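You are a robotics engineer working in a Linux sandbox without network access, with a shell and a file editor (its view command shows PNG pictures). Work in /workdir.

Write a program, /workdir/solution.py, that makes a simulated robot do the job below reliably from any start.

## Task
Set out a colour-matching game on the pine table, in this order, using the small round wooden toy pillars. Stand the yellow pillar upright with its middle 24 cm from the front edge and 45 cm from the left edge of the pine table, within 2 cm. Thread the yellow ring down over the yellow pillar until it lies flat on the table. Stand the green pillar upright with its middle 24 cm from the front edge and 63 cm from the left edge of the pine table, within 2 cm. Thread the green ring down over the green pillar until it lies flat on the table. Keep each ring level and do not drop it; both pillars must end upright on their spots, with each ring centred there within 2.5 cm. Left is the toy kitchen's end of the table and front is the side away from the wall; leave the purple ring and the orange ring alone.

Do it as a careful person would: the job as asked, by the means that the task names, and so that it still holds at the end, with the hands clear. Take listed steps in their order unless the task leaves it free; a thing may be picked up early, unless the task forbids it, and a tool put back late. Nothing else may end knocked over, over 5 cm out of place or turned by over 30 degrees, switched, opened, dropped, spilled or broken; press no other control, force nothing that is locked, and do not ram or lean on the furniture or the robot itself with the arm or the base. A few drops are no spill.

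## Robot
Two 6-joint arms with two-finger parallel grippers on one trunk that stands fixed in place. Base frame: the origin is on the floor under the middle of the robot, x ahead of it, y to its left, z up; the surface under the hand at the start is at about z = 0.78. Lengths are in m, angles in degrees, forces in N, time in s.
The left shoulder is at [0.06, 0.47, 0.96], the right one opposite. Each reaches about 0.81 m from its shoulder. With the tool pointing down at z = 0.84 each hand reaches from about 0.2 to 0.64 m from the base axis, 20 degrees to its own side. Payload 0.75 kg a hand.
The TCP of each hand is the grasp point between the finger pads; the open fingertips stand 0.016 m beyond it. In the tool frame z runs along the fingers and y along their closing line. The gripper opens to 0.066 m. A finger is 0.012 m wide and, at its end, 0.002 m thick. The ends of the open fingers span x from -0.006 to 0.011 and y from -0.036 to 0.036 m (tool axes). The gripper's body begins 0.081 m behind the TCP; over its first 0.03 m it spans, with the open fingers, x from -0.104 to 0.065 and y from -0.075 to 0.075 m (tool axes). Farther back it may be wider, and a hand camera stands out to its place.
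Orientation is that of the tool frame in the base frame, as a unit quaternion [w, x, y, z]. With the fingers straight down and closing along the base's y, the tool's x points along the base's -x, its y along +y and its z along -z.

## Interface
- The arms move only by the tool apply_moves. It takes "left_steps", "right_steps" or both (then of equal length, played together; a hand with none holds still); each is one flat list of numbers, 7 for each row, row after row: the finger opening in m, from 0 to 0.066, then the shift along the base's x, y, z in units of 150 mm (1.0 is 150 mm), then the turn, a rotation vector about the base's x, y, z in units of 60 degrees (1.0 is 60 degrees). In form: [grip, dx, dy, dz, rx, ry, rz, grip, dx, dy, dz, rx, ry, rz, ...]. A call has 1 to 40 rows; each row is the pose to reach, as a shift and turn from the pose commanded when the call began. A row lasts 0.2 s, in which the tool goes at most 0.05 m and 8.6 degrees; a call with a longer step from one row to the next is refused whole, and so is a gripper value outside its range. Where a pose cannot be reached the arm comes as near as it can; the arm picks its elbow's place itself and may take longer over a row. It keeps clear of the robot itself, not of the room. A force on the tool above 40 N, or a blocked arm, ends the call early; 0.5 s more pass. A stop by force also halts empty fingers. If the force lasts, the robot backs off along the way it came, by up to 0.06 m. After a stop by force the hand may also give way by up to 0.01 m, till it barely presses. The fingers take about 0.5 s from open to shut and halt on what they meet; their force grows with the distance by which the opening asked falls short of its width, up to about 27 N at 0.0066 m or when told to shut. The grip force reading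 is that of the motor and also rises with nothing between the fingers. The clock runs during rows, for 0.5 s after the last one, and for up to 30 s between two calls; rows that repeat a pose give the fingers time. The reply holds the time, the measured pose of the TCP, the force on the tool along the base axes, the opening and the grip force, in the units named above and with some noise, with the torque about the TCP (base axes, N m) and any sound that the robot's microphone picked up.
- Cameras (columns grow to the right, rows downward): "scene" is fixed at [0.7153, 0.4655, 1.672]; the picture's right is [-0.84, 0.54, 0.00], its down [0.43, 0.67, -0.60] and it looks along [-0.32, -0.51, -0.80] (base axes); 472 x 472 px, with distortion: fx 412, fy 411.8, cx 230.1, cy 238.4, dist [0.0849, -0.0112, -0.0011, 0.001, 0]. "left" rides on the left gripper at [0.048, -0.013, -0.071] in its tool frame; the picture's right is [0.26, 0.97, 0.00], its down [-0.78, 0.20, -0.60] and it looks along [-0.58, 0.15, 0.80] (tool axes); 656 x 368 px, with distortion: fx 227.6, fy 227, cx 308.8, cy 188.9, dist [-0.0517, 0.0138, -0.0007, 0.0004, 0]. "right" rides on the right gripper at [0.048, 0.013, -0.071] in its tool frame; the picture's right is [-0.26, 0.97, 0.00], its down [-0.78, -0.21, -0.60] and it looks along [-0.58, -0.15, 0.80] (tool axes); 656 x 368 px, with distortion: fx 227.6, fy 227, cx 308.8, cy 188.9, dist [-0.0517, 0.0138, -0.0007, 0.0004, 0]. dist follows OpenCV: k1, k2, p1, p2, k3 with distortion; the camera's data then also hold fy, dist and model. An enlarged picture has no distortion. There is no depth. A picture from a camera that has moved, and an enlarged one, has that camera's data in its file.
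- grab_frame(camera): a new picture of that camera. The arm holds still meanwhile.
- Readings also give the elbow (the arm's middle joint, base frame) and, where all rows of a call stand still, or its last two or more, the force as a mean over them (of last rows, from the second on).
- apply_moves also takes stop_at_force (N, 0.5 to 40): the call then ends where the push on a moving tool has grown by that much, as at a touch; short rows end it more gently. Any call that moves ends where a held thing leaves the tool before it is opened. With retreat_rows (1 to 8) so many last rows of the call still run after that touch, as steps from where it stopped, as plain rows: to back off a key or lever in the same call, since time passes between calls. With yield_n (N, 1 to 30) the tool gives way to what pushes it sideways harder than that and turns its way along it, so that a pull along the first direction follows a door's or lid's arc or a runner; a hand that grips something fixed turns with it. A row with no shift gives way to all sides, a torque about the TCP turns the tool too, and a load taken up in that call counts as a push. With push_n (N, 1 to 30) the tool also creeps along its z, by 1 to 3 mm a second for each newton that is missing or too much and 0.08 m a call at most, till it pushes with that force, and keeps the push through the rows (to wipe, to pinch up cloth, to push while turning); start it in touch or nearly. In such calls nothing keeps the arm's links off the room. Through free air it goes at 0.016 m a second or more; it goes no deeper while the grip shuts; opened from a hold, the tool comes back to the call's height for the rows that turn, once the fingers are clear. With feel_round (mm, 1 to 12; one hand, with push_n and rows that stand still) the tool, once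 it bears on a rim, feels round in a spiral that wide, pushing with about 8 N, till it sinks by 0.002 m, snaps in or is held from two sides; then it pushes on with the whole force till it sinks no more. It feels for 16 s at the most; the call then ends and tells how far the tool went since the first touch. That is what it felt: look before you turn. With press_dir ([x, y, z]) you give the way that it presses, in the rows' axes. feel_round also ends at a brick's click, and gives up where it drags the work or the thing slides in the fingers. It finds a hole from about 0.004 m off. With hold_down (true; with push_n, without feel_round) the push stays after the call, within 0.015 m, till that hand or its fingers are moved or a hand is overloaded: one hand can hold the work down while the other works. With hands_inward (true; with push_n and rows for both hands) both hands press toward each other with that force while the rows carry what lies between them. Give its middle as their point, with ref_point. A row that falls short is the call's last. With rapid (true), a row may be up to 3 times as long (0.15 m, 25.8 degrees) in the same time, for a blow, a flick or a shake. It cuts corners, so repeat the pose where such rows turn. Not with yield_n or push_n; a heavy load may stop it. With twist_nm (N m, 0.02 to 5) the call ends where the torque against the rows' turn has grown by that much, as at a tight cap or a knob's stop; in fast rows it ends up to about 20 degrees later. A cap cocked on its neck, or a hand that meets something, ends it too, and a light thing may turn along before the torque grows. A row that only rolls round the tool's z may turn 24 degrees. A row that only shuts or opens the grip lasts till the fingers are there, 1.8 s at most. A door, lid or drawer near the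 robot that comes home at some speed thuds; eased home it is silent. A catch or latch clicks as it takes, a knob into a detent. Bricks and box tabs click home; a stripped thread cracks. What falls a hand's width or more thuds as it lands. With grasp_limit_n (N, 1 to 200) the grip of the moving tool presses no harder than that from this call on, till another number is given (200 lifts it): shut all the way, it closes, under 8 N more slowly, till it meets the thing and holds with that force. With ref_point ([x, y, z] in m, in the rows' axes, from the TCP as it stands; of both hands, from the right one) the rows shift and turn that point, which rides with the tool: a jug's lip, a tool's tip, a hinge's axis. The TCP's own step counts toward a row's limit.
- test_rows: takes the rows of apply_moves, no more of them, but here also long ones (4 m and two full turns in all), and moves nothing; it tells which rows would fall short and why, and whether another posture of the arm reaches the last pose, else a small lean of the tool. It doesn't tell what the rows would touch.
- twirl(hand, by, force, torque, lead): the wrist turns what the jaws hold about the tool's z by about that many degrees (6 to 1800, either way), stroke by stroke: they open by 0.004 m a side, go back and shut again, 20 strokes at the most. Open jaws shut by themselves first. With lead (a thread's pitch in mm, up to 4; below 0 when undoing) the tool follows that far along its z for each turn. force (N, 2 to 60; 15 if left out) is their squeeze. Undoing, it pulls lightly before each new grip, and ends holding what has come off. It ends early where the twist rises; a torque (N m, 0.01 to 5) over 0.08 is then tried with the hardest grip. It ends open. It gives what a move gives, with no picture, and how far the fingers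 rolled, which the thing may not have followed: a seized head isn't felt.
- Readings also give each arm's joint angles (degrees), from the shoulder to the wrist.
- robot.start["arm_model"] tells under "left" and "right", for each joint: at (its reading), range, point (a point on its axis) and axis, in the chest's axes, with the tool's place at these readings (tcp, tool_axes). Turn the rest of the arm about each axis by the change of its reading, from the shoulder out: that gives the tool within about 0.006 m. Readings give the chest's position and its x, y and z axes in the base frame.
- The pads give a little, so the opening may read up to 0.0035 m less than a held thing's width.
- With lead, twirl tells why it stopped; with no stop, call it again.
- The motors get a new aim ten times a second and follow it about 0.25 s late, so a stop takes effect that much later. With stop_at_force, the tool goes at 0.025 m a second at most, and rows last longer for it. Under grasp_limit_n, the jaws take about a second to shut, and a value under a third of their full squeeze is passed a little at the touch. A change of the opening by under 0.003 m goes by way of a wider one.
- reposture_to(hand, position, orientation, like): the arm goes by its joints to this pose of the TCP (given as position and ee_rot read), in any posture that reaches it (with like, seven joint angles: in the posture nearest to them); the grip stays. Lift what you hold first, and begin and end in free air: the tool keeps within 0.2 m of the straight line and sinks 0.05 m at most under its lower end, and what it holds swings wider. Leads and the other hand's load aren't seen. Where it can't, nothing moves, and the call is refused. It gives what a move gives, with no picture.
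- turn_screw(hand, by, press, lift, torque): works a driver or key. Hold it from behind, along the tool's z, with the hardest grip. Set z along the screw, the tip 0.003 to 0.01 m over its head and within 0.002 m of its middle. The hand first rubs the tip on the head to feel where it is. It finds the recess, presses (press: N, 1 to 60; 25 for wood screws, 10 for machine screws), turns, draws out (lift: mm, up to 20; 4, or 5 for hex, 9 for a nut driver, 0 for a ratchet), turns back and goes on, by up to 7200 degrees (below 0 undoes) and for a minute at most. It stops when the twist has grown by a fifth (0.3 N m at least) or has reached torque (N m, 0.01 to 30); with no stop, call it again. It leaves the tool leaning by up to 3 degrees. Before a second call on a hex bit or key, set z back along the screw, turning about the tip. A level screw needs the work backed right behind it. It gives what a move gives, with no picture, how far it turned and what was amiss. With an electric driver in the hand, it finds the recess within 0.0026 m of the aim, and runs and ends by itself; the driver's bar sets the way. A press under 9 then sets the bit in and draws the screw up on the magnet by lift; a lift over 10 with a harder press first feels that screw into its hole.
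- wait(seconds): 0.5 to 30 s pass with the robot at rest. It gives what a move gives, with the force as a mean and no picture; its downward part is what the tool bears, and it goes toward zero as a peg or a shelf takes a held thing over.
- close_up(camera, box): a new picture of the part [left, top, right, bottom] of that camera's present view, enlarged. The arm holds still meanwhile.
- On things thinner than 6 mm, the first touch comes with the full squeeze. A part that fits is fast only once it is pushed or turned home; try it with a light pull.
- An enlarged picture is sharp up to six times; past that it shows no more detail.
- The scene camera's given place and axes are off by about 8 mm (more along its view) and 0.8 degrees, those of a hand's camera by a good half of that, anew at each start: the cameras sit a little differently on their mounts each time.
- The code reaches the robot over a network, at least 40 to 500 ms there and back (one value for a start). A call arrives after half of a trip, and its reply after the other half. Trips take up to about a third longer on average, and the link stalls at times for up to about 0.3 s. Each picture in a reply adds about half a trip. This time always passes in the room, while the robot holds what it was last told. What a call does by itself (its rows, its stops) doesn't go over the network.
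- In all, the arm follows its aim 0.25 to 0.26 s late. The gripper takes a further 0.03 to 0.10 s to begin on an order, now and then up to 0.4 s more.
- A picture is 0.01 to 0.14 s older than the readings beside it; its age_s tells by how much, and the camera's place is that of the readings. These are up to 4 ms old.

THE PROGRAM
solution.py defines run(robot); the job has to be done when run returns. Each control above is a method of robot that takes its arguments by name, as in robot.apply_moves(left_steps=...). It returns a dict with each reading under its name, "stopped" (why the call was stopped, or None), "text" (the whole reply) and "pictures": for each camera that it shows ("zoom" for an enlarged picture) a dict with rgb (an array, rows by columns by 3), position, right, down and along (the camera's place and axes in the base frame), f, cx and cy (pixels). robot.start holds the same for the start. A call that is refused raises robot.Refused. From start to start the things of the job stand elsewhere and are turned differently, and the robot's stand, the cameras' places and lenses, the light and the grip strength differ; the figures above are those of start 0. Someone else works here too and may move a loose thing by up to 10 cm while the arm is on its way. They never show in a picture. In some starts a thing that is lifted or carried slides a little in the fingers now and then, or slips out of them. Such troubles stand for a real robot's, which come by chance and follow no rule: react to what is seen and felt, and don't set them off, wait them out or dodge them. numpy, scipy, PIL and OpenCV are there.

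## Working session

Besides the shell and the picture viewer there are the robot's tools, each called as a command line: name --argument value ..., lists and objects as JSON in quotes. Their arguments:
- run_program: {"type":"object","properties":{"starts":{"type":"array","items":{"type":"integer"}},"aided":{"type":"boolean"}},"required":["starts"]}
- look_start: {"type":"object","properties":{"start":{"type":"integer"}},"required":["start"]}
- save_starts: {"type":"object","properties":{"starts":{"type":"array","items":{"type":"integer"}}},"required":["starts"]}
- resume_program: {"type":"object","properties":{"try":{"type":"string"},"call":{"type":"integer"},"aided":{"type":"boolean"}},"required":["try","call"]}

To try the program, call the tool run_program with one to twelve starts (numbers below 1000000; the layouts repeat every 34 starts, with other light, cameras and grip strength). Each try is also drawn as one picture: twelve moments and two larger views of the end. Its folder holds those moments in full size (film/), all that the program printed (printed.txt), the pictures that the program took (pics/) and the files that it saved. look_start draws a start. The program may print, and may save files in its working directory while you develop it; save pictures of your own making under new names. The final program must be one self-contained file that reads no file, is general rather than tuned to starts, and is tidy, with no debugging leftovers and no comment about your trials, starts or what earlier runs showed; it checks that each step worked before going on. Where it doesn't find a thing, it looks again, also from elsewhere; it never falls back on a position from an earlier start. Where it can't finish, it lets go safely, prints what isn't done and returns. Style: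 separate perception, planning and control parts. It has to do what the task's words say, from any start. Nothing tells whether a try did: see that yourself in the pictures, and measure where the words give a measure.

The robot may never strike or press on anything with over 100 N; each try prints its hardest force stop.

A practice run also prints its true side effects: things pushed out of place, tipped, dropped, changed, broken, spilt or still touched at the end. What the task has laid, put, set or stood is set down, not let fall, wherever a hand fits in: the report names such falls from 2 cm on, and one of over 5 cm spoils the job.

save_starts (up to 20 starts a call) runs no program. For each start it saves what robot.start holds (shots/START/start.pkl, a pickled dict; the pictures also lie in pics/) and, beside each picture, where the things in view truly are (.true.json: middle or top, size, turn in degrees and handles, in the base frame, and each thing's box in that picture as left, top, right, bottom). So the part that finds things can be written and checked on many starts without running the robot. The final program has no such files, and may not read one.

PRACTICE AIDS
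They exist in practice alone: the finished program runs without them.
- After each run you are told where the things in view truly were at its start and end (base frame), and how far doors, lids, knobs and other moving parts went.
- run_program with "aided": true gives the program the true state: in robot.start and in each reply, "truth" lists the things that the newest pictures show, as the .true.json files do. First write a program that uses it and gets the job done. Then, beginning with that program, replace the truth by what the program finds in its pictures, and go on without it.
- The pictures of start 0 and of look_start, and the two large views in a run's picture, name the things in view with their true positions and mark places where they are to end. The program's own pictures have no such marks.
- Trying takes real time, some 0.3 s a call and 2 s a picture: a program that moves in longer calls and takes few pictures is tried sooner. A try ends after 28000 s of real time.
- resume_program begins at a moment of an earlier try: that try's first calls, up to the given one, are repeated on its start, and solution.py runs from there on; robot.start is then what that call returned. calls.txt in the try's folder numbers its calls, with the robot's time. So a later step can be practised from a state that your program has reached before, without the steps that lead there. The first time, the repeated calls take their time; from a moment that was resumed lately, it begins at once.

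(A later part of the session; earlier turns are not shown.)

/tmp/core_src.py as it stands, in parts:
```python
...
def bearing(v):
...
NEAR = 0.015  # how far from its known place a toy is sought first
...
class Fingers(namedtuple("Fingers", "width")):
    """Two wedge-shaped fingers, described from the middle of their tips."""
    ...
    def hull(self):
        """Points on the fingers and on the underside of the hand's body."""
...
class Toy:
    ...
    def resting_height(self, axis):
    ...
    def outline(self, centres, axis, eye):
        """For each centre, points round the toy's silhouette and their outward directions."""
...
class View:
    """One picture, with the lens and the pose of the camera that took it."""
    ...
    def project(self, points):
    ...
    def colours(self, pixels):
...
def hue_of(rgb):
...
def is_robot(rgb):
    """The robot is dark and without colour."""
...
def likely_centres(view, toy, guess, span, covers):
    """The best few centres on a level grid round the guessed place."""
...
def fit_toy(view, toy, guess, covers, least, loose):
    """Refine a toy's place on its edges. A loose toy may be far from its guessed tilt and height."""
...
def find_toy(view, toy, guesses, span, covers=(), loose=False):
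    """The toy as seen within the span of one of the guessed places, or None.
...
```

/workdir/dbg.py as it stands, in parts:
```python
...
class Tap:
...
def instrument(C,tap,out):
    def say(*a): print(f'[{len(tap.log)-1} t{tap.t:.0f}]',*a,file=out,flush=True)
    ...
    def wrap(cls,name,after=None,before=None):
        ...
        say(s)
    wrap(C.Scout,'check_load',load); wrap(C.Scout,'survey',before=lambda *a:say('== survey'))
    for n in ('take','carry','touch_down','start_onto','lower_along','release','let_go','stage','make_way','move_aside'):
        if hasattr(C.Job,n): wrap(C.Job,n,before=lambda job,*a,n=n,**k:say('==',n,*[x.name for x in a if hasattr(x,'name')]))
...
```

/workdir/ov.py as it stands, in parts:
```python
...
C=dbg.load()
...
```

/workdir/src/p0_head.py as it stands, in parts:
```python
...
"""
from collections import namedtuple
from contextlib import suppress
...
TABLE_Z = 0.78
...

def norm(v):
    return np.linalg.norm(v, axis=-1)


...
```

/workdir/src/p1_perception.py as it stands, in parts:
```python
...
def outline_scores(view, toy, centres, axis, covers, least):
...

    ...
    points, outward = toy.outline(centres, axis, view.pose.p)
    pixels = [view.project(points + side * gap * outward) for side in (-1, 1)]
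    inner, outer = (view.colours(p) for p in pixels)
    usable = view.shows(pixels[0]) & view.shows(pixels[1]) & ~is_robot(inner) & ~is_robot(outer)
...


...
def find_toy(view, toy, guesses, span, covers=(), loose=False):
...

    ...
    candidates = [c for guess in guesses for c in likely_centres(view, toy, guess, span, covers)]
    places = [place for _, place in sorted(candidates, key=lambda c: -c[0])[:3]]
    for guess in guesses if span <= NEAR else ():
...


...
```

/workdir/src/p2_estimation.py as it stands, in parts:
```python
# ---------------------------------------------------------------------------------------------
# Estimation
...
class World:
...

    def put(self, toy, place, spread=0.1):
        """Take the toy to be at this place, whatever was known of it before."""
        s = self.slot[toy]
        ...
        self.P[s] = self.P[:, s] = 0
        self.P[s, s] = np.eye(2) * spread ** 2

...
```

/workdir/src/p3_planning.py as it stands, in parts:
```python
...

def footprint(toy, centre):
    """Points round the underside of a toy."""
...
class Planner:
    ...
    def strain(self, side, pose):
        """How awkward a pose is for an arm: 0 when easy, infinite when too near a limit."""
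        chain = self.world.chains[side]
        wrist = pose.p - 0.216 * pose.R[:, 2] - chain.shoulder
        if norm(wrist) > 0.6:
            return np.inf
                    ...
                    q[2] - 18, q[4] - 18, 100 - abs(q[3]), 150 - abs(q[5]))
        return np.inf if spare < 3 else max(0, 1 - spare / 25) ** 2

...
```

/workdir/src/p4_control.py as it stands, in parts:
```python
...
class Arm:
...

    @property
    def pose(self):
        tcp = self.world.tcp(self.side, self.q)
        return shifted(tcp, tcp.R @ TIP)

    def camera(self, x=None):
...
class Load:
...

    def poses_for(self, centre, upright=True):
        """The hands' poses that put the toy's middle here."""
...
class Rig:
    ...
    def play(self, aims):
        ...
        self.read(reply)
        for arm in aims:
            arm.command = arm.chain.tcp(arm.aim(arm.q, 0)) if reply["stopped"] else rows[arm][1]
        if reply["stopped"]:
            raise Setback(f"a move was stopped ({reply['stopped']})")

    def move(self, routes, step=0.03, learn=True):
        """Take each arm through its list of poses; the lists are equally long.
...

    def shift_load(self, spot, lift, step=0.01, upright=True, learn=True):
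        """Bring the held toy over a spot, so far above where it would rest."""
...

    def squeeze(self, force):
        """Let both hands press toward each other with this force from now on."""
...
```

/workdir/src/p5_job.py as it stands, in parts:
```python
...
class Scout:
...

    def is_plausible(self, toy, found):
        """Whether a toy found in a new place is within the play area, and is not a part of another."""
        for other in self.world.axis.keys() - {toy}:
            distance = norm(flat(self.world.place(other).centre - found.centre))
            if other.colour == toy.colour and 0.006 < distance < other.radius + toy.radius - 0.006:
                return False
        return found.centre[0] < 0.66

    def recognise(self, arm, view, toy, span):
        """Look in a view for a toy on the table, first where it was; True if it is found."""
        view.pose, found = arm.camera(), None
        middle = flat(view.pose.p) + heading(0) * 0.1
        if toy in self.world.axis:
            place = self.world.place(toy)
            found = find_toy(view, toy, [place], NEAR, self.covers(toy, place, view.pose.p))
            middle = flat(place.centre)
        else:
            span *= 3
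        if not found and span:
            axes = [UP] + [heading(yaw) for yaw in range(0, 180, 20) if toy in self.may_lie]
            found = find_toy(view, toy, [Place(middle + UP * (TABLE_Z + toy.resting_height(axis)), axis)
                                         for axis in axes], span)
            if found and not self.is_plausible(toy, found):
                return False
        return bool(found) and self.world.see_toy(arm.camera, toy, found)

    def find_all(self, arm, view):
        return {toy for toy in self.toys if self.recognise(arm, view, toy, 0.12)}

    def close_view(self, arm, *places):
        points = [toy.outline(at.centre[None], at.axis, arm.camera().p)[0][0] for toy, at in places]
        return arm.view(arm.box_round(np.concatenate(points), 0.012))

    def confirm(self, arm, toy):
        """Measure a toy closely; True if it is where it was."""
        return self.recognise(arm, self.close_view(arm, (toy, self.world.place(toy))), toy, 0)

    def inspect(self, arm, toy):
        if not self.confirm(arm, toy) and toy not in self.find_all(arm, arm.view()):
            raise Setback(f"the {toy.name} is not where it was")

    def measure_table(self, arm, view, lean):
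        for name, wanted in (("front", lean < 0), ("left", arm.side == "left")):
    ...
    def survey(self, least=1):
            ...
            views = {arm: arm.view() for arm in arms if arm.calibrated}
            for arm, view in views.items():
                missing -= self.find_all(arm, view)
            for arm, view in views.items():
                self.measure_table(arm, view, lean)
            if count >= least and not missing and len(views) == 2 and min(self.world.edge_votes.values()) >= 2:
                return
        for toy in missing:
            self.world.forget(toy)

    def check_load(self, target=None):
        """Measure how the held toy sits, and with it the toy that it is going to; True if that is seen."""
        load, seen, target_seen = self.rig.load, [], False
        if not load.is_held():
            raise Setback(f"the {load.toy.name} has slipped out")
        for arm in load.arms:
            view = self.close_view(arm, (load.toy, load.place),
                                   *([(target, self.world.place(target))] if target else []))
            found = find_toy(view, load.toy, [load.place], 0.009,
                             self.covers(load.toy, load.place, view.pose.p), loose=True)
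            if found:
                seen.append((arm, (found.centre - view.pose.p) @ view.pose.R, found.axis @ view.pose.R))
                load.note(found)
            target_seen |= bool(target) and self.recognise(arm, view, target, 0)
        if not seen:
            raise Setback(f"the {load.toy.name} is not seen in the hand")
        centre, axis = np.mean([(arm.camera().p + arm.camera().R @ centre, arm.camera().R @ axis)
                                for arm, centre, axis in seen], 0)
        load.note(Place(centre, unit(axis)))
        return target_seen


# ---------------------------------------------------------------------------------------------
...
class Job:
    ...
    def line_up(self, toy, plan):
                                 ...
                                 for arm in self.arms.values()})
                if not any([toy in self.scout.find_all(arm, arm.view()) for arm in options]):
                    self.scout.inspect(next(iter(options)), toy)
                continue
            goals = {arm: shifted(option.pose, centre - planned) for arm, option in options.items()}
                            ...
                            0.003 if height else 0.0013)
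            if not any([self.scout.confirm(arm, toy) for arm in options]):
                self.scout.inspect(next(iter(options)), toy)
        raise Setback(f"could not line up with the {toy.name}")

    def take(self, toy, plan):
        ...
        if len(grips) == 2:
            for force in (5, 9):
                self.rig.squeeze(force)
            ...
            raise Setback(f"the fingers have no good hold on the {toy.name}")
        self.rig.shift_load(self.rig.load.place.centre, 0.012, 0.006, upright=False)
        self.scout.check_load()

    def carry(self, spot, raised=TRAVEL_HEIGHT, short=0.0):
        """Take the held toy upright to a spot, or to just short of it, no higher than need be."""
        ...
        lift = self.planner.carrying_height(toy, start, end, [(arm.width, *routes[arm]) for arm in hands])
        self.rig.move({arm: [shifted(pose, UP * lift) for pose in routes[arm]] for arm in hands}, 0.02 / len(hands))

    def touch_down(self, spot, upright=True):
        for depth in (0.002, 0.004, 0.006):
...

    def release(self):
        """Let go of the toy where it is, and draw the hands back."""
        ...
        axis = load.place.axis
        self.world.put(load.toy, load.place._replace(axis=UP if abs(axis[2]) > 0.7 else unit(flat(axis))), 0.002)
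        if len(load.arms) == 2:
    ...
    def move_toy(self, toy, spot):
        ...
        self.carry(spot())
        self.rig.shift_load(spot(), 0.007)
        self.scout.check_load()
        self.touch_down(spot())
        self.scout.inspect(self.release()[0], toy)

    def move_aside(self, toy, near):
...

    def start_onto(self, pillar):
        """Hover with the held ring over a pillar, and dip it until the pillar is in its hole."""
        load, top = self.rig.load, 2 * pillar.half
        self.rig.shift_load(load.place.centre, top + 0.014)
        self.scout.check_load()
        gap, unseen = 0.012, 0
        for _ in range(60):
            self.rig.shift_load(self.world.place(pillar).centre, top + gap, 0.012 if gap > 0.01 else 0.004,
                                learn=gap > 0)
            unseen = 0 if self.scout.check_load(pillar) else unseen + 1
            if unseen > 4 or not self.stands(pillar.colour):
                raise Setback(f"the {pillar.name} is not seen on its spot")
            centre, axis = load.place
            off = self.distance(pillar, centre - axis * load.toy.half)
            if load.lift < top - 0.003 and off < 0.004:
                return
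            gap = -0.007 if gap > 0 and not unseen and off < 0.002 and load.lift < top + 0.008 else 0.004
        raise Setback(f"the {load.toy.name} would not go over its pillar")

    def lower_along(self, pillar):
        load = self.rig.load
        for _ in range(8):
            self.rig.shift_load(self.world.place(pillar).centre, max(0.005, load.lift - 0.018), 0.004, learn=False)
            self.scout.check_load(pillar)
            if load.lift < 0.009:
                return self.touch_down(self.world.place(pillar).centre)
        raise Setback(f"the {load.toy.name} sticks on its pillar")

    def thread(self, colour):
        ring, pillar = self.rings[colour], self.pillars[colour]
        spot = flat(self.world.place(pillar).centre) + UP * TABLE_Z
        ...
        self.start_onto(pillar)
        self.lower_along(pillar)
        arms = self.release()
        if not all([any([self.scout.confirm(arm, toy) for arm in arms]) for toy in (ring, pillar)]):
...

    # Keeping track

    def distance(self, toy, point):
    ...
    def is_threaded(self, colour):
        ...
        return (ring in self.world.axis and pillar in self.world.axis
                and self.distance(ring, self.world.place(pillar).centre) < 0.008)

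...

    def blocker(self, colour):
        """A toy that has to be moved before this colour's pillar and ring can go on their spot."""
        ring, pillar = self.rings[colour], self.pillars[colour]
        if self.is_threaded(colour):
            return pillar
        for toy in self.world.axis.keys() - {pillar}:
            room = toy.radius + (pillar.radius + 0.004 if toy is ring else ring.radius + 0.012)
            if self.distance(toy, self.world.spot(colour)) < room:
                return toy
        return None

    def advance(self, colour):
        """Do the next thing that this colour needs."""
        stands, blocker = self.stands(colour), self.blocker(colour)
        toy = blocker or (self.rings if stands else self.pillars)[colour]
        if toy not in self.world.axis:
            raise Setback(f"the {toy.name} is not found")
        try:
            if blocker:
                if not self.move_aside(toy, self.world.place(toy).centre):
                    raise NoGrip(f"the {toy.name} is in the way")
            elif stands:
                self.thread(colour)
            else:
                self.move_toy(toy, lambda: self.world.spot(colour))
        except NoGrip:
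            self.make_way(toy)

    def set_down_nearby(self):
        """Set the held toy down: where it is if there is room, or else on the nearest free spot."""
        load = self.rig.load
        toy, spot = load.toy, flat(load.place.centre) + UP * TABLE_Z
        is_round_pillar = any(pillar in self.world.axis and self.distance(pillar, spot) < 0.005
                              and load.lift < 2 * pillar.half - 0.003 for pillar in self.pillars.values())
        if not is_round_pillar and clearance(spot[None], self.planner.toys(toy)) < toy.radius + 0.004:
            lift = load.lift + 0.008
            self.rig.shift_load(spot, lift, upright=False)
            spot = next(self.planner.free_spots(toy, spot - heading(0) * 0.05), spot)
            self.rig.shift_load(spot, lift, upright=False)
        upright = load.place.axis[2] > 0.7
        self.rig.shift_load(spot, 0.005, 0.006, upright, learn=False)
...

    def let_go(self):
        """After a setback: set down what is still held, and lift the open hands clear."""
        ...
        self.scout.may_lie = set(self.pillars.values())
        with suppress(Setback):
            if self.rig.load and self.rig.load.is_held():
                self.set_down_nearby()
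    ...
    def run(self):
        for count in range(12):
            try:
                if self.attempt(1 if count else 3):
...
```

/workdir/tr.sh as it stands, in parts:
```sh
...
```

```bash
cd /workdir && cp -r src src_v2 && python3 - <<'E'
import re
def sub(f,a,b,n=1):
    s=open(f).read(); assert s.count(a)>=1,(f,a); assert n!=1 or s.count(a)==1,(f,a,s.count(a)); open(f,'w').write(s.replace(a,b))
def between(f,a,b,new):
    s=open(f).read(); i=s.index(a); j=s.index(b,i); open(f,'w').write(s[:i]+new+s[j:])
f='src/p0_head.py'
sub(f,'from collections import namedtuple','from collections import Counter, namedtuple')
sub(f,'''def norm(v):''','''class Stopped(Setback):
    """The robot has ended a move early."""


def norm(v):''')
f='src/p2_estimation.py'
sub(f,'def put(self, toy, place, spread=0.1):\n        """Take the toy to be at this place,','def put(self, toy, place):\n        """Take the toy to be about at this place,')
sub(f,'np.eye(2) * spread ** 2','np.eye(2) * 0.1 ** 2')
f='src/p3_planning.py'
sub(f,'''"""How awkward a pose is for an arm: 0 when easy, infinite when too near a limit."""''','''"""How awkward a pose is for an arm: 0 when easy, infinite when too near a limit.

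        A stretched arm is awkward too, since its friction reads as a large force on the tool.
        """''')
sub(f,'''        return np.inf if spare < 3 else max(0, 1 - spare / 25) ** 2''','''        stretch = max(0, norm(wrist) - 0.53) / 0.07
        return np.inf if spare < 3 else max(0, 1 - spare / 25) ** 2 + stretch ** 2''')
sub(f,'''def footprint(toy''','''def headroom(pose, opening):
    """How far a hand can sink before it meets the table."""
    return (pose.p + Fingers(opening).hull() @ pose.R.T)[:, 2].min() - TABLE_Z


def footprint(toy''')
f='src/p4_control.py'
between(f,'''        for arm in aims:
            arm.command = arm.chain.tcp(arm.aim''','''    def move(self, routes''','''        for arm in aims:
            arm.command = arm.chain.tcp(arm.q) if reply["stopped"] else rows[arm][1]
        if reply["stopped"]:
            raise Stopped(f"a move was cut short ({reply['stopped']})")

''')
between(f,'''    def shift_load(self''','''    def squeeze(self''','''    def move_load(self, routes, step, learn=True):
        """Move the hands that hold the toy.

        Between two hands, the squeeze and the joints' friction can add up to a force stop. The
        hands then squeeze less, and the caller goes on from where they are.
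        """
        try:
            self.move(routes, step, learn)
        except Stopped:
            force = norm(self.load.arms[0].press)
            if force < 5:
                raise
            self.squeeze(force - 2)

    def shift_load(self, spot, lift, step=0.01, upright=True, learn=True):
        """Bring the held toy over a spot, so far above where it would rest, or as low as the hands get."""
        height = self.load.toy.resting_height(UP if upright else self.load.place.axis)
        goals = self.load.poses_for(flat(spot) + UP * (TABLE_Z + height + lift), upright)
        rise = max(0, -min(headroom(goal, arm.width) for arm, goal in goals.items()))
        self.move_load({arm: [shifted(goal, UP * rise)] for arm, goal in goals.items()}, step, learn)

''')
sub(f,'''    def poses_for(self, centre, upright=True):''','''    @property
    def headroom(self):
        return min(headroom(arm.pose, arm.width) for arm in self.arms)

    def poses_for(self, centre, upright=True):''')
f='src/p5_job.py'
between(f,'''    def is_plausible(self''','''    def measure_table(''','''    def is_plausible(self, toy, found):
        """Whether a toy found in a new place is within the play area, and is not a part of another."""
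        for other in self.world.axis.keys() - {toy}:
            distance = norm(flat(self.world.place(other).centre - found.centre))
            if other.colour == toy.colour and 0.01 < distance < other.radius + toy.radius - 0.006:
                return False
        return found.centre[0] < 0.66

    def close_view(self, arm, *places):
        points = [toy.outline(at.centre[None], at.axis, arm.camera().p)[0][0] for toy, at in places]
        return arm.view(arm.box_round(np.concatenate(points), 0.012))

    def sight(self, view, toy, place):
        return find_toy(view, toy, [place], NEAR, self.covers(toy, place, view.pose.p))

    def recognise(self, arm, view, toy):
        """Measure a toy in a view; True if it is on the table where it was."""
        view.pose = arm.camera()
        found = toy in self.world.axis and self.sight(view, toy, self.world.place(toy))
        return bool(found) and self.world.see_toy(arm.camera, toy, found)

    def recognise_all(self, arm, view):
        return {toy for toy in self.toys if self.recognise(arm, view, toy)}

    def confirm(self, arm, toy):
        """Measure a toy in an enlarged picture; True if it is where it was."""
        return self.recognise(arm, self.close_view(arm, (toy, self.world.place(toy))), toy)

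    def search(self, arm, view, toy):
        """Look for a toy all over a view; True if it is found and an enlarged picture bears that out."""
        view.pose = arm.camera()
        middle = flat(view.pose.p) + heading(0) * 0.1
        for axes in ([UP], [heading(yaw) for yaw in range(0, 180, 15) if toy in self.may_lie]):
            found = find_toy(view, toy, [Place(middle + UP * (TABLE_Z + toy.resting_height(axis)), axis)
                                         for axis in axes], 0.36)
            if found and self.is_plausible(toy, found):
                place = Place(found.centre, found.axis)
                found = self.sight(self.close_view(arm, (toy, place)), toy, place)
                if found and found.hue > 0.7 and self.world.see_toy(arm.camera, toy, found):
                    return True
        return False

    def inspect(self, arms, toy):
        """Measure a toy closely, and search for it if it has gone."""
        if not (any([self.confirm(arm, toy) for arm in arms])
                or any(self.search(arm, arm.view(), toy) for arm in arms)):
            raise Setback(f"the {toy.name} is not where it was")

''')
sub(f,'''            for arm, view in views.items():
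                missing -= self.find_all(arm, view)
''','''            for arm, view in views.items():
                missing -= self.recognise_all(arm, view)
            for toy in filter(missing.__contains__, self.toys):
                if any(self.search(arm, view, toy) for arm, view in views.items()):
                    missing.remove(toy)
                    for arm, view in views.items():
                        self.recognise(arm, view, toy)
''')
between(f,'''    def check_load(self''','''# ------------''','''    def check_load(self, target=None):
        """Measure how the held toy sits, and with it the toy that it is going to; True if both are seen."""
        load, seen, target_seen = self.rig.load, [], target is None
        if not load.is_held():
            raise Setback(f"the {load.toy.name} has slipped out")
        for arm in load.arms:
            view = self.close_view(arm, (load.toy, load.place),
                                   *([(target, self.world.place(target))] if target else []))
            found = find_toy(view, load.toy, [load.place], 0.009,
                             self.covers(load.toy, load.place, view.pose.p), loose=True)
            if found:
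                seen.append((arm, (found.centre - view.pose.p) @ view.pose.R, found.axis @ view.pose.R))
                load.note(found)
            target_seen |= bool(target) and self.recognise(arm, view, target)
        if seen:
            centre, axis = np.mean([(arm.camera().p + arm.camera().R @ centre, arm.camera().R @ axis)
                                    for arm, centre, axis in seen], 0)
            load.note(Place(centre, unit(axis)))
        return bool(seen) and target_seen


''')
sub(f,'''                if not any([toy in self.scout.find_all(arm, arm.view()) for arm in options]):
                    self.scout.inspect(next(iter(options)), toy)
''','''                if not any([toy in self.scout.recognise_all(arm, arm.view()) for arm in options]):
                    self.scout.inspect(options, toy)
''')
sub(f,'''            if not any([self.scout.confirm(arm, toy) for arm in options]):
                self.scout.inspect(next(iter(options)), toy)
''','''            self.scout.inspect(options, toy)
''')
sub(f,'''            for force in (5, 9):''','''            for force in (5, 8.5):''')
sub(f,'''0.012, 0.006, upright=False)
        self.scout.check_load()
''','''0.012, 0.006, upright=False)
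        if not self.scout.check_load():
            raise Setback(f"the {toy.name} is not seen in the hand")
''')
sub(f,'''        self.rig.move({arm: [shifted(pose, UP * lift) for pose in routes[arm]] for arm in hands}, 0.02 / len(hands))
''','''        self.rig.move_load({arm: [shifted(pose, UP * lift) for pose in routes[arm]] for arm in hands},
                           0.02 / len(hands))
''')
between(f,'''    def touch_down(self''','''    def release(self''','''    def lower(self, spot, upright=True):
        """Lower the held toy on a spot by steps, till it rests or the fingertips are at the table."""
        load = self.rig.load
        for _ in range(12):
            before = load.lift
            lift = max(0.005, before - 0.018) if before > 0.009 else -0.003
            self.rig.shift_load(spot, lift, 0.004, upright, learn=False)
            if load.lift < 0.001 or load.headroom < 0.002:
                return
            if load.lift > before - 0.002:
                break
            if lift > 0:
                self.scout.check_load()
        if load.lift > 0.005:
            raise Setback(f"the {load.toy.name} does not come down")

''')
sub(f,'unit(flat(axis))), 0.002)','unit(flat(axis))))')
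sub(f,'''        self.rig.shift_load(spot(), 0.007)
        self.scout.check_load()
        self.touch_down(spot())
        self.scout.inspect(self.release()[0], toy)
''','''        self.rig.shift_load(spot(), max(0.01, self.rig.load.lift - 0.004))
        self.lower(spot())
        self.scout.inspect(self.release(), toy)
''')
between(f,'''    def start_onto(self''','''    def thread(self''','''    def start_onto(self, pillar):
        """Hover with the held ring over a pillar, and dip it until the pillar is in its hole.

        The hole is hardly wider than the arm is precise. So the dips are shallow, and a ring that
        meets the pillar's top is lifted and aimed afresh.
        """
        load, top = self.rig.load, 2 * pillar.half
        self.rig.shift_load(load.place.centre, top + 0.014)
        self.scout.check_load()
        gap, unseen, hovers = 0.012, 0, 0
        for _ in range(70):
            self.rig.shift_load(self.world.place(pillar).centre, top + gap, 0.012 if gap > 0.01 else 0.004,
                                learn=gap > 0)
            unseen = 0 if self.scout.check_load(pillar) else unseen + 1
            if unseen > 4 or not self.stands(pillar.colour):
                raise Setback(f"the {pillar.name} is not seen on its spot")
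            centre, axis = load.place
            off, depth = self.distance(pillar, centre - axis * load.toy.half), top - load.lift
            if depth > 0.003 and off < 0.004:
                return
            hovers = hovers + 1 if gap > 0 else 0
            if hovers and not unseen and off < 0.001 + 0.0003 * hovers and depth > -0.008 and angle(axis, UP) < 4:
                gap = -0.005
            elif -0.006 < gap < 0 and depth > 0.001 and off < 0.0015:
                gap = -0.008
            else:
                gap = 0.004
        raise Setback(f"the {load.toy.name} would not go over its pillar")

''')
sub(f,'''        self.lower_along(pillar)
''','''        self.lower(self.world.place(pillar).centre)
''')
sub(f,'''self.world.place(pillar).centre) < 0.008)''','''self.world.place(pillar).centre) < 0.02)''')
between(f,'''    def blocker(self''','''    def let_go(self''','''    def blocker(self, colour):
        """A toy that has to be moved before this colour's pillar and ring can go on their spot."""
        ring, pillar = self.rings[colour], self.pillars[colour]
        for toy in self.world.axis.keys() - {pillar}:
            room = toy.radius + (pillar.radius + 0.004 if toy is ring else ring.radius + 0.012)
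            if self.distance(toy, self.world.spot(colour)) < room:
                return toy
        return None

    def advance(self, colour):
        """Do the next thing that this colour needs."""
        ring, pillar = self.rings[colour], self.pillars[colour]
        stands, blocker = self.stands(colour), self.blocker(colour)
        toy = ring if stands else pillar
        if toy not in self.world.axis:
            raise Setback(f"the {toy.name} is not found")
        try:
            if self.is_threaded(colour):
                self.slide_pair(colour)
            elif blocker:
                toy = blocker
                if not self.move_aside(toy, self.world.place(toy).centre):
                    raise NoGrip(f"the {toy.name} is in the way")
            elif stands:
                self.thread(colour)
            else:
                self.move_toy(pillar, lambda: self.world.spot(colour))
        except NoGrip:
            self.make_way(toy)

    def set_down_nearby(self):
        """Set the held toy down: where it is if there is room, or else on the nearest free spot."""
        load = self.rig.load
        toy, spot = load.toy, flat(load.place.centre) + UP * TABLE_Z
        is_engaged = any(self.distance(other, spot) < 0.005 and load.lift < 2 * other.half - 0.003
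                         for other in self.world.axis)
        if not is_engaged and clearance(spot[None], self.planner.toys(toy)) < toy.radius + 0.004:
            lift = load.lift + 0.008
            self.rig.shift_load(spot, lift, upright=False)
            spot = next(self.planner.free_spots(toy, spot - heading(0) * 0.05), spot)
            self.rig.shift_load(spot, lift, upright=False)
        self.lower(spot, upright=load.place.axis[2] > 0.7)

''')
sub(f,'''    # Keeping track
''','''    def slide_pair(self, colour):
        """Draw a pillar to its spot, and with it the ring that lies round it."""
        ring, pillar, spot = self.rings[colour], self.pillars[colour], self.world.spot(colour)
        grips = [waist_grip(pillar, lean, 0.01) for lean in (10, 20)]
        self.take(pillar, lambda: self.planner.pick(pillar, grips, self.world.place(pillar).centre - UP * pillar.half))
        self.world.put(ring, Place(spot, UP))
        self.rig.shift_load(spot, 0.01, 0.006, learn=False)
        self.lower(spot)
        self.scout.inspect(self.release(), pillar)

    # Keeping track
''')
between(f,'''        for count in range(12):
            try:''','''        with suppress(Setback):
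            self.rig.travel({arm: self.rest_pose''','''        setbacks = Counter()
        for count in range(14):
            try:
                if self.attempt(1 if count else 3):
                    break
            except Setback as setback:
                print(f"Setback: {setback}.")
                self.let_go()
                setbacks[str(setback)] += 1
                if max(setbacks.values()) > 3:
                    break
''')
f='dbg.py'
sub(f,"'touch_down','start_onto','lower_along',","'lower','start_onto','slide_pair',")
sub(f,"""    wrap(C.Scout,'check_load',load);""","""    wrap(C.Scout,'search',before=lambda s,a,v,t:say('   search',a.side,t.name))
    wrap(C.Scout,'check_load',load);""")
E
cp main.py solution.py; python3 -c "
import dbg; dbg.load()"; cat ov.py; python3 ov.py 030_start4 3 0.7 $(python3 - <<'E'
import pickle
log,_=pickle.load(open('/workdir/runs/030_start4/log.pkl','rb'))
print(*[f'{i}r' for i,(n,k,r) in enumerate(log) if i>392 and n=='grab_frame' and k['camera']=='right'][:6])
E
)
```

```text
"""overlay fits on logged pictures: ov.py run cols scale call..."""
import sys,pickle,numpy as np,cv2,dbg,glob
from montage import montage
C=dbg.load()
TOYS={t.name:t for t in [C.Toy('yellow','ring',.0348,.026),C.Toy('green','ring',.0487,.026),C.Toy('yellow','pillar',.0149,.06),C.Toy('green','pillar',.0149,.06)]}
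def mk(covers): return [(TOYS[o],C.Place(*p)) if isinstance(o,str) else (C.Fingers(o),C.Pose(*p)) for o,p in covers]
def get(run): return pickle.load(open((glob.glob(f'/workdir/runs/{run}/log.pkl')+glob.glob(f'/workdir/runs/{run}*/log.pkl'))[0],'rb'))
def over(log,fits,i,mark=True):
    pic=list(log[i][2]['pictures'].values())[0]; im=pic['rgb'].copy()
    for n,pose,name,guesses,span,covers,loose,r in fits:
        if n!=i or not mark: continue
        v=C.View(pic,C.Pose(*pose)); 
        if r is None and span>.05: continue
        pl=C.Place(*(r[:2] if r else guesses[0])); P=TOYS[name].edges(pl,v.pose.p)[0]
        for o,p in mk(covers): P=P[~o.hides(p,P,v.pose.p,0.0015)]
        for q in v.project(P): cv2.circle(im,tuple(int(round(x)) for x in q),1,(255,0,255) if r else (0,0,255),-1)
    cv2.putText(im,str(i),(3,14),0,0.5,(255,255,255),1); return im
if __name__=='__main__':
    log,fits=get(sys.argv[1]); montage([over(log,fits,int(i.rstrip('r')),i[-1]!='r') for i in sys.argv[4:]],'view/m.png',int(sys.argv[2]),float(sys.argv[3]))
```

View /workdir/view/m.png

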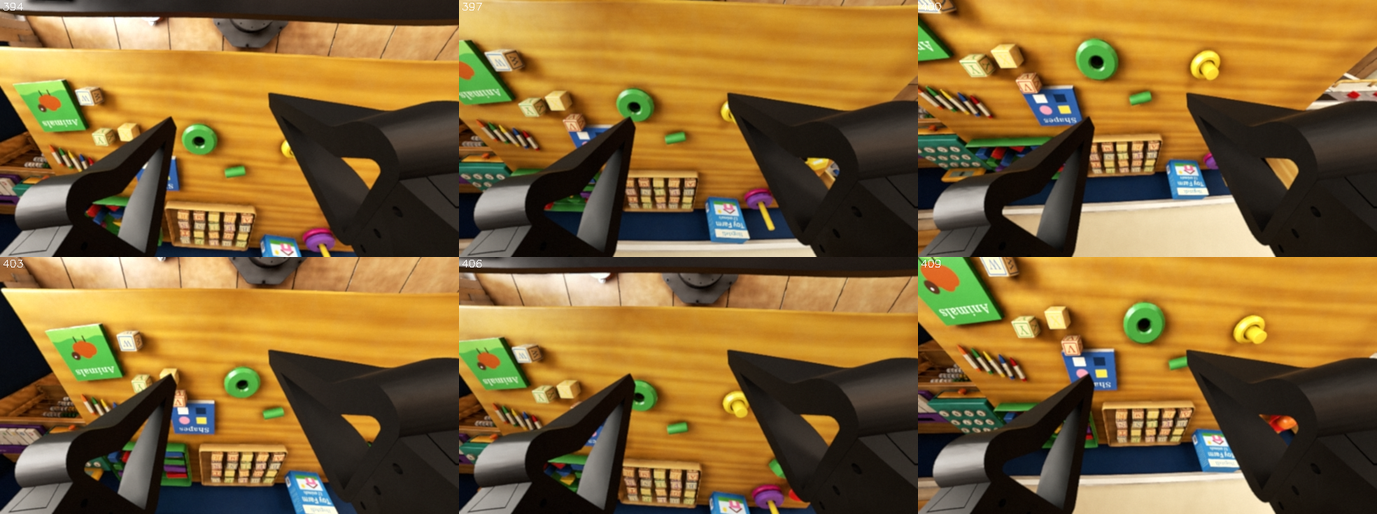

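```bash
cd /workdir && cat > l1.py <<'E'
import ov,numpy as np,time
C=ov.C
log,fits=ov.get('030_start4')
toy=ov.TOYS['green pillar']
for i in (394,397,400,403,406):
    f=[x for x in fits if x[0]==i and x[2]==toy.name]
    pic=log[i][2]['pictures']['right']; v=C.View(pic,C.Pose(*f[-1][1]))
    print(i,len(f[-1][3]),f[-1][4],f[-1][7] is not None)
    mid=C.flat(v.pose.p)+[.1,0,0]
    t=time.time()
    G=[C.Place(mid+C.UP*(0.78+toy.radius),C.heading(y)) for y in range(0,180,15)]
    cand=[c for g in G for c in C.likely_centres(v,toy,g,0.36,())]
    for s,p in sorted(cand,key=lambda c:-c[0])[:4]:
        r=C.fit_toy(v,toy,p,(),0.75,False)
        print('  %.2f'%s,p.centre*1000,round(C.bearing(p.axis)),r and (r.centre*1000,round(C.bearing(r.axis)),round(r.axis[2],2),round(r.hue,2),round(r.sharp,2)))
    print(time.time()-t)
E
python3 l1.py; bash tr.sh 030_start4 378 402 'move' | head -40
```

```text
394 10 0.12 False
  0.75 [ 587.1 -102.5  794.9] 105 (array([ 586.9, -100.1,  796.1]), 105, np.float64(0.0), np.float64(0.54), np.float64(0.76))
  0.66 [ 584.1 -102.5  794.9] 90 (array([ 589.6, -101.6,  794. ]), 97, np.float64(-0.07), np.float64(0.58), np.float64(0.71))
  0.52 [ 455.1 -225.5  794.9] 135 None
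  0.50 [ 485.1 -186.5  794.9] 150 None
0.4982438087463379
397 10 0.12 False
  0.62 [583.8 -98.  794.9] 105 (array([581.4, -99.1, 797.4]), 106, np.float64(0.0), np.float64(0.62), np.float64(0.73))
  0.52 [ 585.3 -100.   794.9] 120 (array([576.8, -98.6, 802.9]), 111, np.float64(0.03), np.float64(0.5), np.float64(0.67))
  0.50 [ 583.8 -100.   794.9] 90 (array([ 587.6, -100.7,  791.4]), 98, np.float64(-0.08), np.float64(0.46), np.float64(0.68))
  0.50 [ 453.3 -226.   794.9] 135 None
0.5027527809143066
400 10 0.12 False
  0.67 [ 581.2 -104.2  794.9] 105 (array([ 580.8, -103. ,  795.6]), 105, np.float64(0.0), np.float64(0.62), np.float64(0.88))
  0.61 [ 579.7 -104.2  794.9] 90 (array([ 582.3, -104.3,  794.2]), 99, np.float64(-0.08), np.float64(0.62), np.float64(0.75))
  0.53 [ 578.2 -104.2  794.9] 120 (array([ 576.1, -103.1,  797.8]), 116, np.float64(0.0), np.float64(0.54), np.float64(0.56))
  0.47 [ 452.2 -230.2  794.9] 135 None
0.4606170654296875
403 10 0.12 False
  0.66 [ 344.4 -563.5  794.9] 0 (array([ 339.2, -567.5,  795.9]), 4, np.float64(0.03), np.float64(0.08), np.float64(0.48))
  0.62 [ 581.4 -104.5  794.9] 105 (array([ 580. , -105. ,  797.7]), 106, np.float64(0.01), np.float64(0.62), np.float64(0.74))
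  0.58 [ 415.4 -555.5  794.9] 0 (array([ 420.5, -565.5,  788.9]), 2, np.float64(-0.05), np.float64(0.41), np.float64(0.41))
  0.56 [ 330.9 -581.5  794.9] 90 None
0.7777879238128662
406 10 0.12 False
  0.69 [ 494.7 -202.4  794.9] 90 (array([ 512. , -206.4,  782.9]), 89, np.float64(0.05), np.float64(0.36), np.float64(0.5))
  0.69 [ 491.7 -202.4  794.9] 105 None
  0.67 [ 578.7 -103.4  794.9] 105 (array([ 582.8, -102.5,  793.2]), 105, np.float64(-0.02), np.float64(0.67), np.float64(0.7))
  0.66 [ 499.2 -203.9  794.9] 75 (array([ 516.6, -210.2,  776.4]), 78, np.float64(-0.06), np.float64(0.48), np.float64(0.51))
0.47731566429138184
[378] == let_go
[382] == touch_down
[385] == release
[385] put gring
[391] == survey
[394] see gring [471.9 -208. 791.5] ax [1. 0.2] hue 0.88 sh 0.51 d wide err [7. -4. -2.] tt 0
[394] put gring
[394] edge front [250. 460.2 246.1 84.6] {'front': 11, 'left': 10} spot [486.7 60.9] 
[394] edge left [361.1 509.6 273.5 508.1] {'front': 11, 'left': 11} spot [486.7 60.8] 
[394] edge front [253.8 90.1 246.2 -439.1] {'front': 12, 'left': 11} spot [486.8 60.8] 
[397] see gring [472.3 -207.8 792.6] ax [1.3 0.2] hue 0.81 sh 0.50 d [1.3 -1. -0.4] err [7. -4. -0.] tt 0
[397] edge left [478.2 511.3 324.6 509.2] {'front': 12, 'left': 12} spot [486.9 60.8] 
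[400] see yring [483.2 58.7 791.9] ax [0.3 0.3] hue 0.68 sh 0.68 d [-0.2 1.5 -1.1] err [7. -6. -1.] tt 0
[400] see gring [470.9 -213.8 791.8] ax [-0.4 0.1] hue 0.91 sh 0.58 d [-1.1 -6.4 -1.2] err [6. -10. -1.] tt 0
[400] see ypillar [482.4 58.3 812. ] ax [-1.4 0.3] hue 0.75 sh 0.89 d [-0.9 13.2 2. ] err [6. -7. 2.] tt 0
[400] put ypillar
[400] see yring [485.3 55.7 792.3] ax [1. 0.5] hue 1.00 sh 0.58 d [1.9 -1.6 -0.7] err [9. -9. -1.] tt 0
[400] see gring [470.2 -211.1 792.7] ax [0.5 0.6] hue 1.00 sh 0.50 d [-0.6 0.6 -0.3] err [5. -7. -0.] tt 0
[400] see ypillar [484.3 58.6 807.7] ax [1.8 2.1] hue 1.00 sh 0.83 d [1.6 1.3 -2.3] err [8. -6. -2.] tt 0
[400] edge left [549.8 510.7 405.1 508.5] {'front': 12, 'left': 13} spot [486.7 60.7] 
```

```bash
cd /workdir && cat > l2.py <<'E'
import ov,numpy as np,cv2
C=ov.C
log,fits=ov.get('030_start4')
toy=ov.TOYS['green pillar']; i=400
f=[x for x in fits if x[0]==i and x[2]==toy.name]
pic=log[i][2]['pictures']['right']; v=C.View(pic,C.Pose(*f[-1][1]))
r=C.fit_toy(v,toy,C.Place(np.array([.5812,-.1042,.7949]),C.heading(105)),(),.75,False)
P,O=toy.outline(r.centre[None],r.axis,v.pose.p)
a,b=(v.colours(v.project(P+s*.003*O))[0] for s in (-1,1))
for k in range(len(a)): print(k,a[k].round(),round(C.hue_of(a[k])),C.is_robot(a[k]),b[k].round(),round(C.hue_of(b[k])),C.is_robot(b[k]))
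c=v.project(r.centre).round().astype(int); im=cv2.resize(pic['rgb'][c[1]-25:c[1]+25,c[0]-25:c[0]+25],None,fx=10,fy=10,interpolation=0)
for s,col in ((-1,(255,0,255)),(1,(0,0,255))):
    for q in v.project(P+s*.003*O)[0]: cv2.circle(im,tuple(((q-c+25.5)*10).astype(int).tolist()),3,col,-1)
cv2.imwrite('view/m.png',im[...,::-1])
E
python3 l2.py; cat c2.py; cat k2.py | head -40
```

```text
0 [110. 181.  80.] 103 False [106.  88.  21.] 48 False
1 [ 97. 161.  64.] 100 False [109.  84.  15.] 45 False
2 [ 97. 129.  41.] 81 False [129.  90.  16.] 40 False
3 [110. 111.  29.] 61 False [147.  96.  19.] 37 False
4 [111. 136.  46.] 76 False [166. 115.  31.] 38 False
5 [107. 145.  51.] 84 False [164. 124.  36.] 42 False
6 [117. 180.  80.] 99 False [163. 134.  44.] 46 False
7 [136. 205. 106.] 103 False [164. 138.  51.] 47 False
8 [117. 186.  85.] 102 False [156. 129.  42.] 47 False
9 [ 95. 147.  53.] 93 False [161. 124.  37.] 43 False
10 [109. 120.  34.] 67 False [173. 122.  35.] 39 False
11 [119. 118.  33.] 59 False [189. 128.  38.] 36 False
12 [114.  96.  27.] 49 False [142.  93.  24.] 35 False
13 [ 93. 104.  31.] 68 False [134.  92.  23.] 38 False
14 [ 86. 135.  48.] 94 False [121.  92.  23.] 44 False
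15 [103. 171.  72.] 102 False [113.  92.  23.] 47 False
16 [ 88. 146.  52.] 98 False [113.  84.  15.] 43 False
17 [ 89. 147.  53.] 98 False [110.  85.  16.] 45 False
18 [ 89. 150.  54.] 99 False [104.  86.  15.] 49 False
19 [ 91. 141.  49.] 93 False [106.  93.  19.] 52 False
20 [ 94. 119.  35.] 77 False [181. 124.  37.] 37 False
21 [ 84. 109.  32.] 78 False [144.  96.  24.] 37 False
22 [ 79. 109.  34.] 84 False [126.  86.  20.] 38 False
23 [ 84. 103.  30.] 74 False [124.  88.  22.] 40 False
import sys,time,numpy as np
from ov import *
rng=np.random.default_rng(0); pos=[];neg=[];t=time.process_time();n=0
for run in sys.argv[1:]:
    log,fits=get(run)
    for i,pose,name,guesses,span,covers,loose,r in fits:
        if span>.05: continue
        v=C.View(list(log[i][2]['pictures'].values())[0],C.Pose(*pose)); g=[C.Place(*x) for x in guesses]
        f=C.find_toy(v,TOYS[name],g,span,mk(covers),loose); n+=2
        if (f is None)!=(r is None) or f and np.linalg.norm(f.centre-r[0])>.0015: print(run,i,name,'was',r and (r[0]-g[0].centre)*1000,'now',f and ((f.centre-g[0].centre)*1000,np.degrees(f.axis[:2]),round(f.hue,2),round(f.sharp,2)))
        if f: pos.append((f.hue,f.sharp))
        d=C.heading(rng.uniform(0,360))*rng.uniform(.03,.07)
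        f=C.find_toy(v,TOYS[name],[C.Place(g[0].centre+d,g[0].axis)],span,mk(covers),loose)
        if f and (r is None or np.linalg.norm(f.centre-r[0])>.004): print('FALSE',run,i,name,(f.centre-g[0].centre)*1000,round(f.hue,2),round(f.sharp,2))
print(len(pos),np.percentile(pos,[0,5,25,50],axis=0)*100,(time.process_time()-t)/n)
from ov import *
from scipy.spatial.transform import Rotation
np.set_printoptions(precision=2,floatmode='fixed',sign=' ')
def series(run,side):
    """per move: q before, aims of all rows, q after"""
    log,_=get(run); st=log[0][2]; ch=C.Chain(st,side)
    def pose(r):
        w,x,y,z=r[side+'_ee_rot']; return C.Pose(np.array(r[side+'_position']),Rotation.from_quat([x,y,z,w]).as_matrix())
    def qof(r): return ch.solve(pose(r),np.array(r[side+'_joint angles'])[C.Chain.JOINTS])
    cmd=pose(st); q=qof(st); out=[]
    if run in RES:
        d=pickle.loads(pickle.load(open(glob.glob(f'runs/{RES[run][0]}*/snaps.pkl')[0],'rb'))[RES[run][1]]); cmd=C.Pose(*d['arms'][side]['command']); q=qof([e[2] for e in get(RES[run][0])[0][:RES[run][1]+1] if e[0]=="apply_moves"][-1])
    for i,(n,k,r) in enumerate(log):
        if n=='reposture_to' and k['hand']==side:
            w,x,y,z=k['orientation']; cmd=C.Pose(np.array(k['position']),Rotation.from_quat([x,y,z,w]).as_matrix()); q=qof(r)
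        if n!='apply_moves': continue
        if r['stopped']: break
        q2=qof(r)
        if side+'_steps' in k:
            rows=np.reshape(k[side+'_steps'],(-1,7)); P=[C.Pose(cmd.p+row[1:4]*.15,C.turn(np.radians(row[4:]*60))@cmd.R) for row in rows]; cmd=P[-1]
            A=[];a=q
            for p in P: a=ch.solve(p,a); A.append(a)
            out.append((i,q,np.array(A),q2,r[side+'_contact_force'],r[side+'_torque']))
        q=q2
    return ch,out
RES={'021':('020',115),'022':('020',115)}
if __name__=='__main__':
    ch,S=series(sys.argv[1],sys.argv[2])
    for i,q,A,q2,F,T in S:
        if int(sys.argv[3])<=i<=int(sys.argv[4]) and len(A)>2: print(i,len(A),'dq',q2-q,'push',A[-2]-q2,'rest',A[-1]-q2)
```

View /workdir/view/m.png

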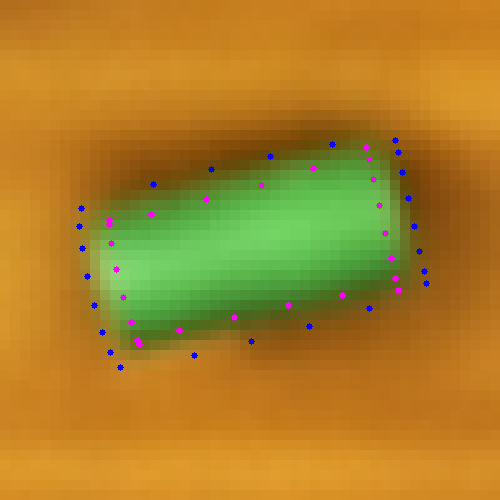

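```bash
cd /workdir && cat > c3.py <<'E'
import sys,time,numpy as np
from ov import *
hit={};t=time.process_time();n=0
for run in sys.argv[1:]:
    log,fits=get(run); done=set()
    for i,pose,name,guesses,span,covers,loose,r in fits:
        if log[i][0]!='grab_frame' or i in done or pose[0][2]<1.1: continue
        done.add(i); v=C.View(list(log[i][2]['pictures'].values())[0],C.Pose(*pose)); mid=C.flat(v.pose.p)+[.1,0,0]; n+=1
        for toy in TOYS.values():
            for kind,axes in (('up',[C.UP]),('lie',[C.heading(y) for y in range(0,180,15) if not toy.is_ring])):
                f=C.find_toy(v,toy,[C.Place(mid+C.UP*(.78+toy.resting_height(a)),a) for a in axes],.36)
                if not f: continue
                T=[x for x in log[i][2]['truth'] if x['name']==('stacking ring' if toy.is_ring else 'toy pillar') and np.linalg.norm(x['centre']-f.centre)<.03 and (x['tilt']>45)==(kind=='lie')]
                if T: hit.setdefault((toy.name,kind),[]).append((f.hue,f.sharp))
                elif f.centre[0]<.66: print('FALSE',run,i,toy.name,kind,f.centre*1000,round(f.hue,2),round(f.sharp,2))
for k,x in hit.items(): print(k,len(x),'of',n,np.percentile(x,[0,25,50],axis=0).T*100)
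print((time.process_time()-t)/n)
E
python3 - <<'E'
f='/workdir/src/p1_perception.py'
s=open(f).read()
a="""    pixels = [view.project(points + side * gap * outward) for side in (-1, 1)]
"""
b="""    inward = 0 if toy.is_ring else 0.12 * (centres[:, None] - points)  # away from a pillar's corners
    pixels = [view.project(points - gap * outward + inward), view.project(points + gap * outward)]
"""
assert a in s; s=s.replace(a,b)
a="key=lambda c: -c[0])[:3]]"; assert a in s; s=s.replace(a,"key=lambda c: -c[0])[:4]]")
open(f,'w').write(s)
E
ls runs | tail -22 | tr '\n' ' '; python3 c3.py 030_start4 030_start0 | tail -30
```

```text
013_start0 014_start0 015_start0 016_start0 017_start0 018_start0 019_start0 020_start0 021_start0 022_start0 023_start0 023_start4 023_start9 024_start0 025_start0 026_start0 027_start0 028_start4 029_start0 029_start4 030_start0 030_start4 FALSE 030_start4 548 green pillar lie [588.4 493.6 798.8] 0.96 0.83
FALSE 030_start4 551 green ring up [473.7 251.1 797. ] 0.94 0.47
FALSE 030_start4 551 green pillar lie [588.4 357.5 795.4] 0.96 0.85
FALSE 030_start4 554 yellow ring up [487.1 462.5 779.8] 0.88 0.39
FALSE 030_start4 554 green ring up [471.  197.2 802.3] 1.0 0.48
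FALSE 030_start4 554 yellow pillar lie [483.5 469.9 790.2] 0.83 0.45
FALSE 030_start4 554 green pillar lie [581.5 303.5 796.6] 0.96 0.88
FALSE 030_start4 557 green ring up [468.5 548.7 794.2] 1.0 0.45
FALSE 030_start4 557 green pillar lie [580.5 654.4 801.3] 0.96 0.77
FALSE 030_start4 560 green pillar lie [587.2 321.2 793.5] 1.0 0.74
FALSE 030_start4 563 yellow ring up [479.7 744.8 779.2] 0.96 0.47
FALSE 030_start4 563 green ring up [466.5 478.1 789.7] 1.0 0.47
FALSE 030_start4 563 yellow pillar lie [485.9 740.9 801.2] 0.87 0.46
FALSE 030_start4 563 green pillar lie [577.3 584.5 788.3] 0.83 0.55
FALSE 030_start0 7 green ring up [375.9 493.7 789.8] 0.94 0.56
FALSE 030_start0 7 yellow pillar lie [506.9 149.6 793. ] 0.83 0.39
FALSE 030_start0 10 yellow ring up [386.8 694.1 787.3] 1.0 0.79
FALSE 030_start0 10 green ring up [366.1 368.2 794.1] 1.0 0.62
FALSE 030_start0 10 yellow pillar up [377.3 542.5 803.4] 1.0 0.87
FALSE 030_start0 10 yellow pillar lie [387.  558.9 775.5] 1.0 0.55
FALSE 030_start0 10 green pillar up [395.2 489.3 803.8] 1.0 0.9
FALSE 030_start0 13 green ring up [379.3 317.2 787.7] 0.83 0.47
FALSE 030_start0 13 yellow pillar up [392.5 490.9 783.8] 1.0 0.82
FALSE 030_start0 13 green pillar up [409.4 438.2 788.4] 1.0 0.9
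FALSE 030_start0 258 green ring up [500.2 531.7 800.5] 1.0 0.62
FALSE 030_start0 261 green ring up [495.4 400.3 795.7] 1.0 0.52
FALSE 030_start0 264 yellow ring up [485.1 517.5 768.6] 0.91 0.53
FALSE 030_start0 264 green ring up [492.9 343.8 785.2] 1.0 0.52
FALSE 030_start0 264 yellow pillar lie [542.7 -66.5 787.3] 0.92 0.51
4.995739086985075
```

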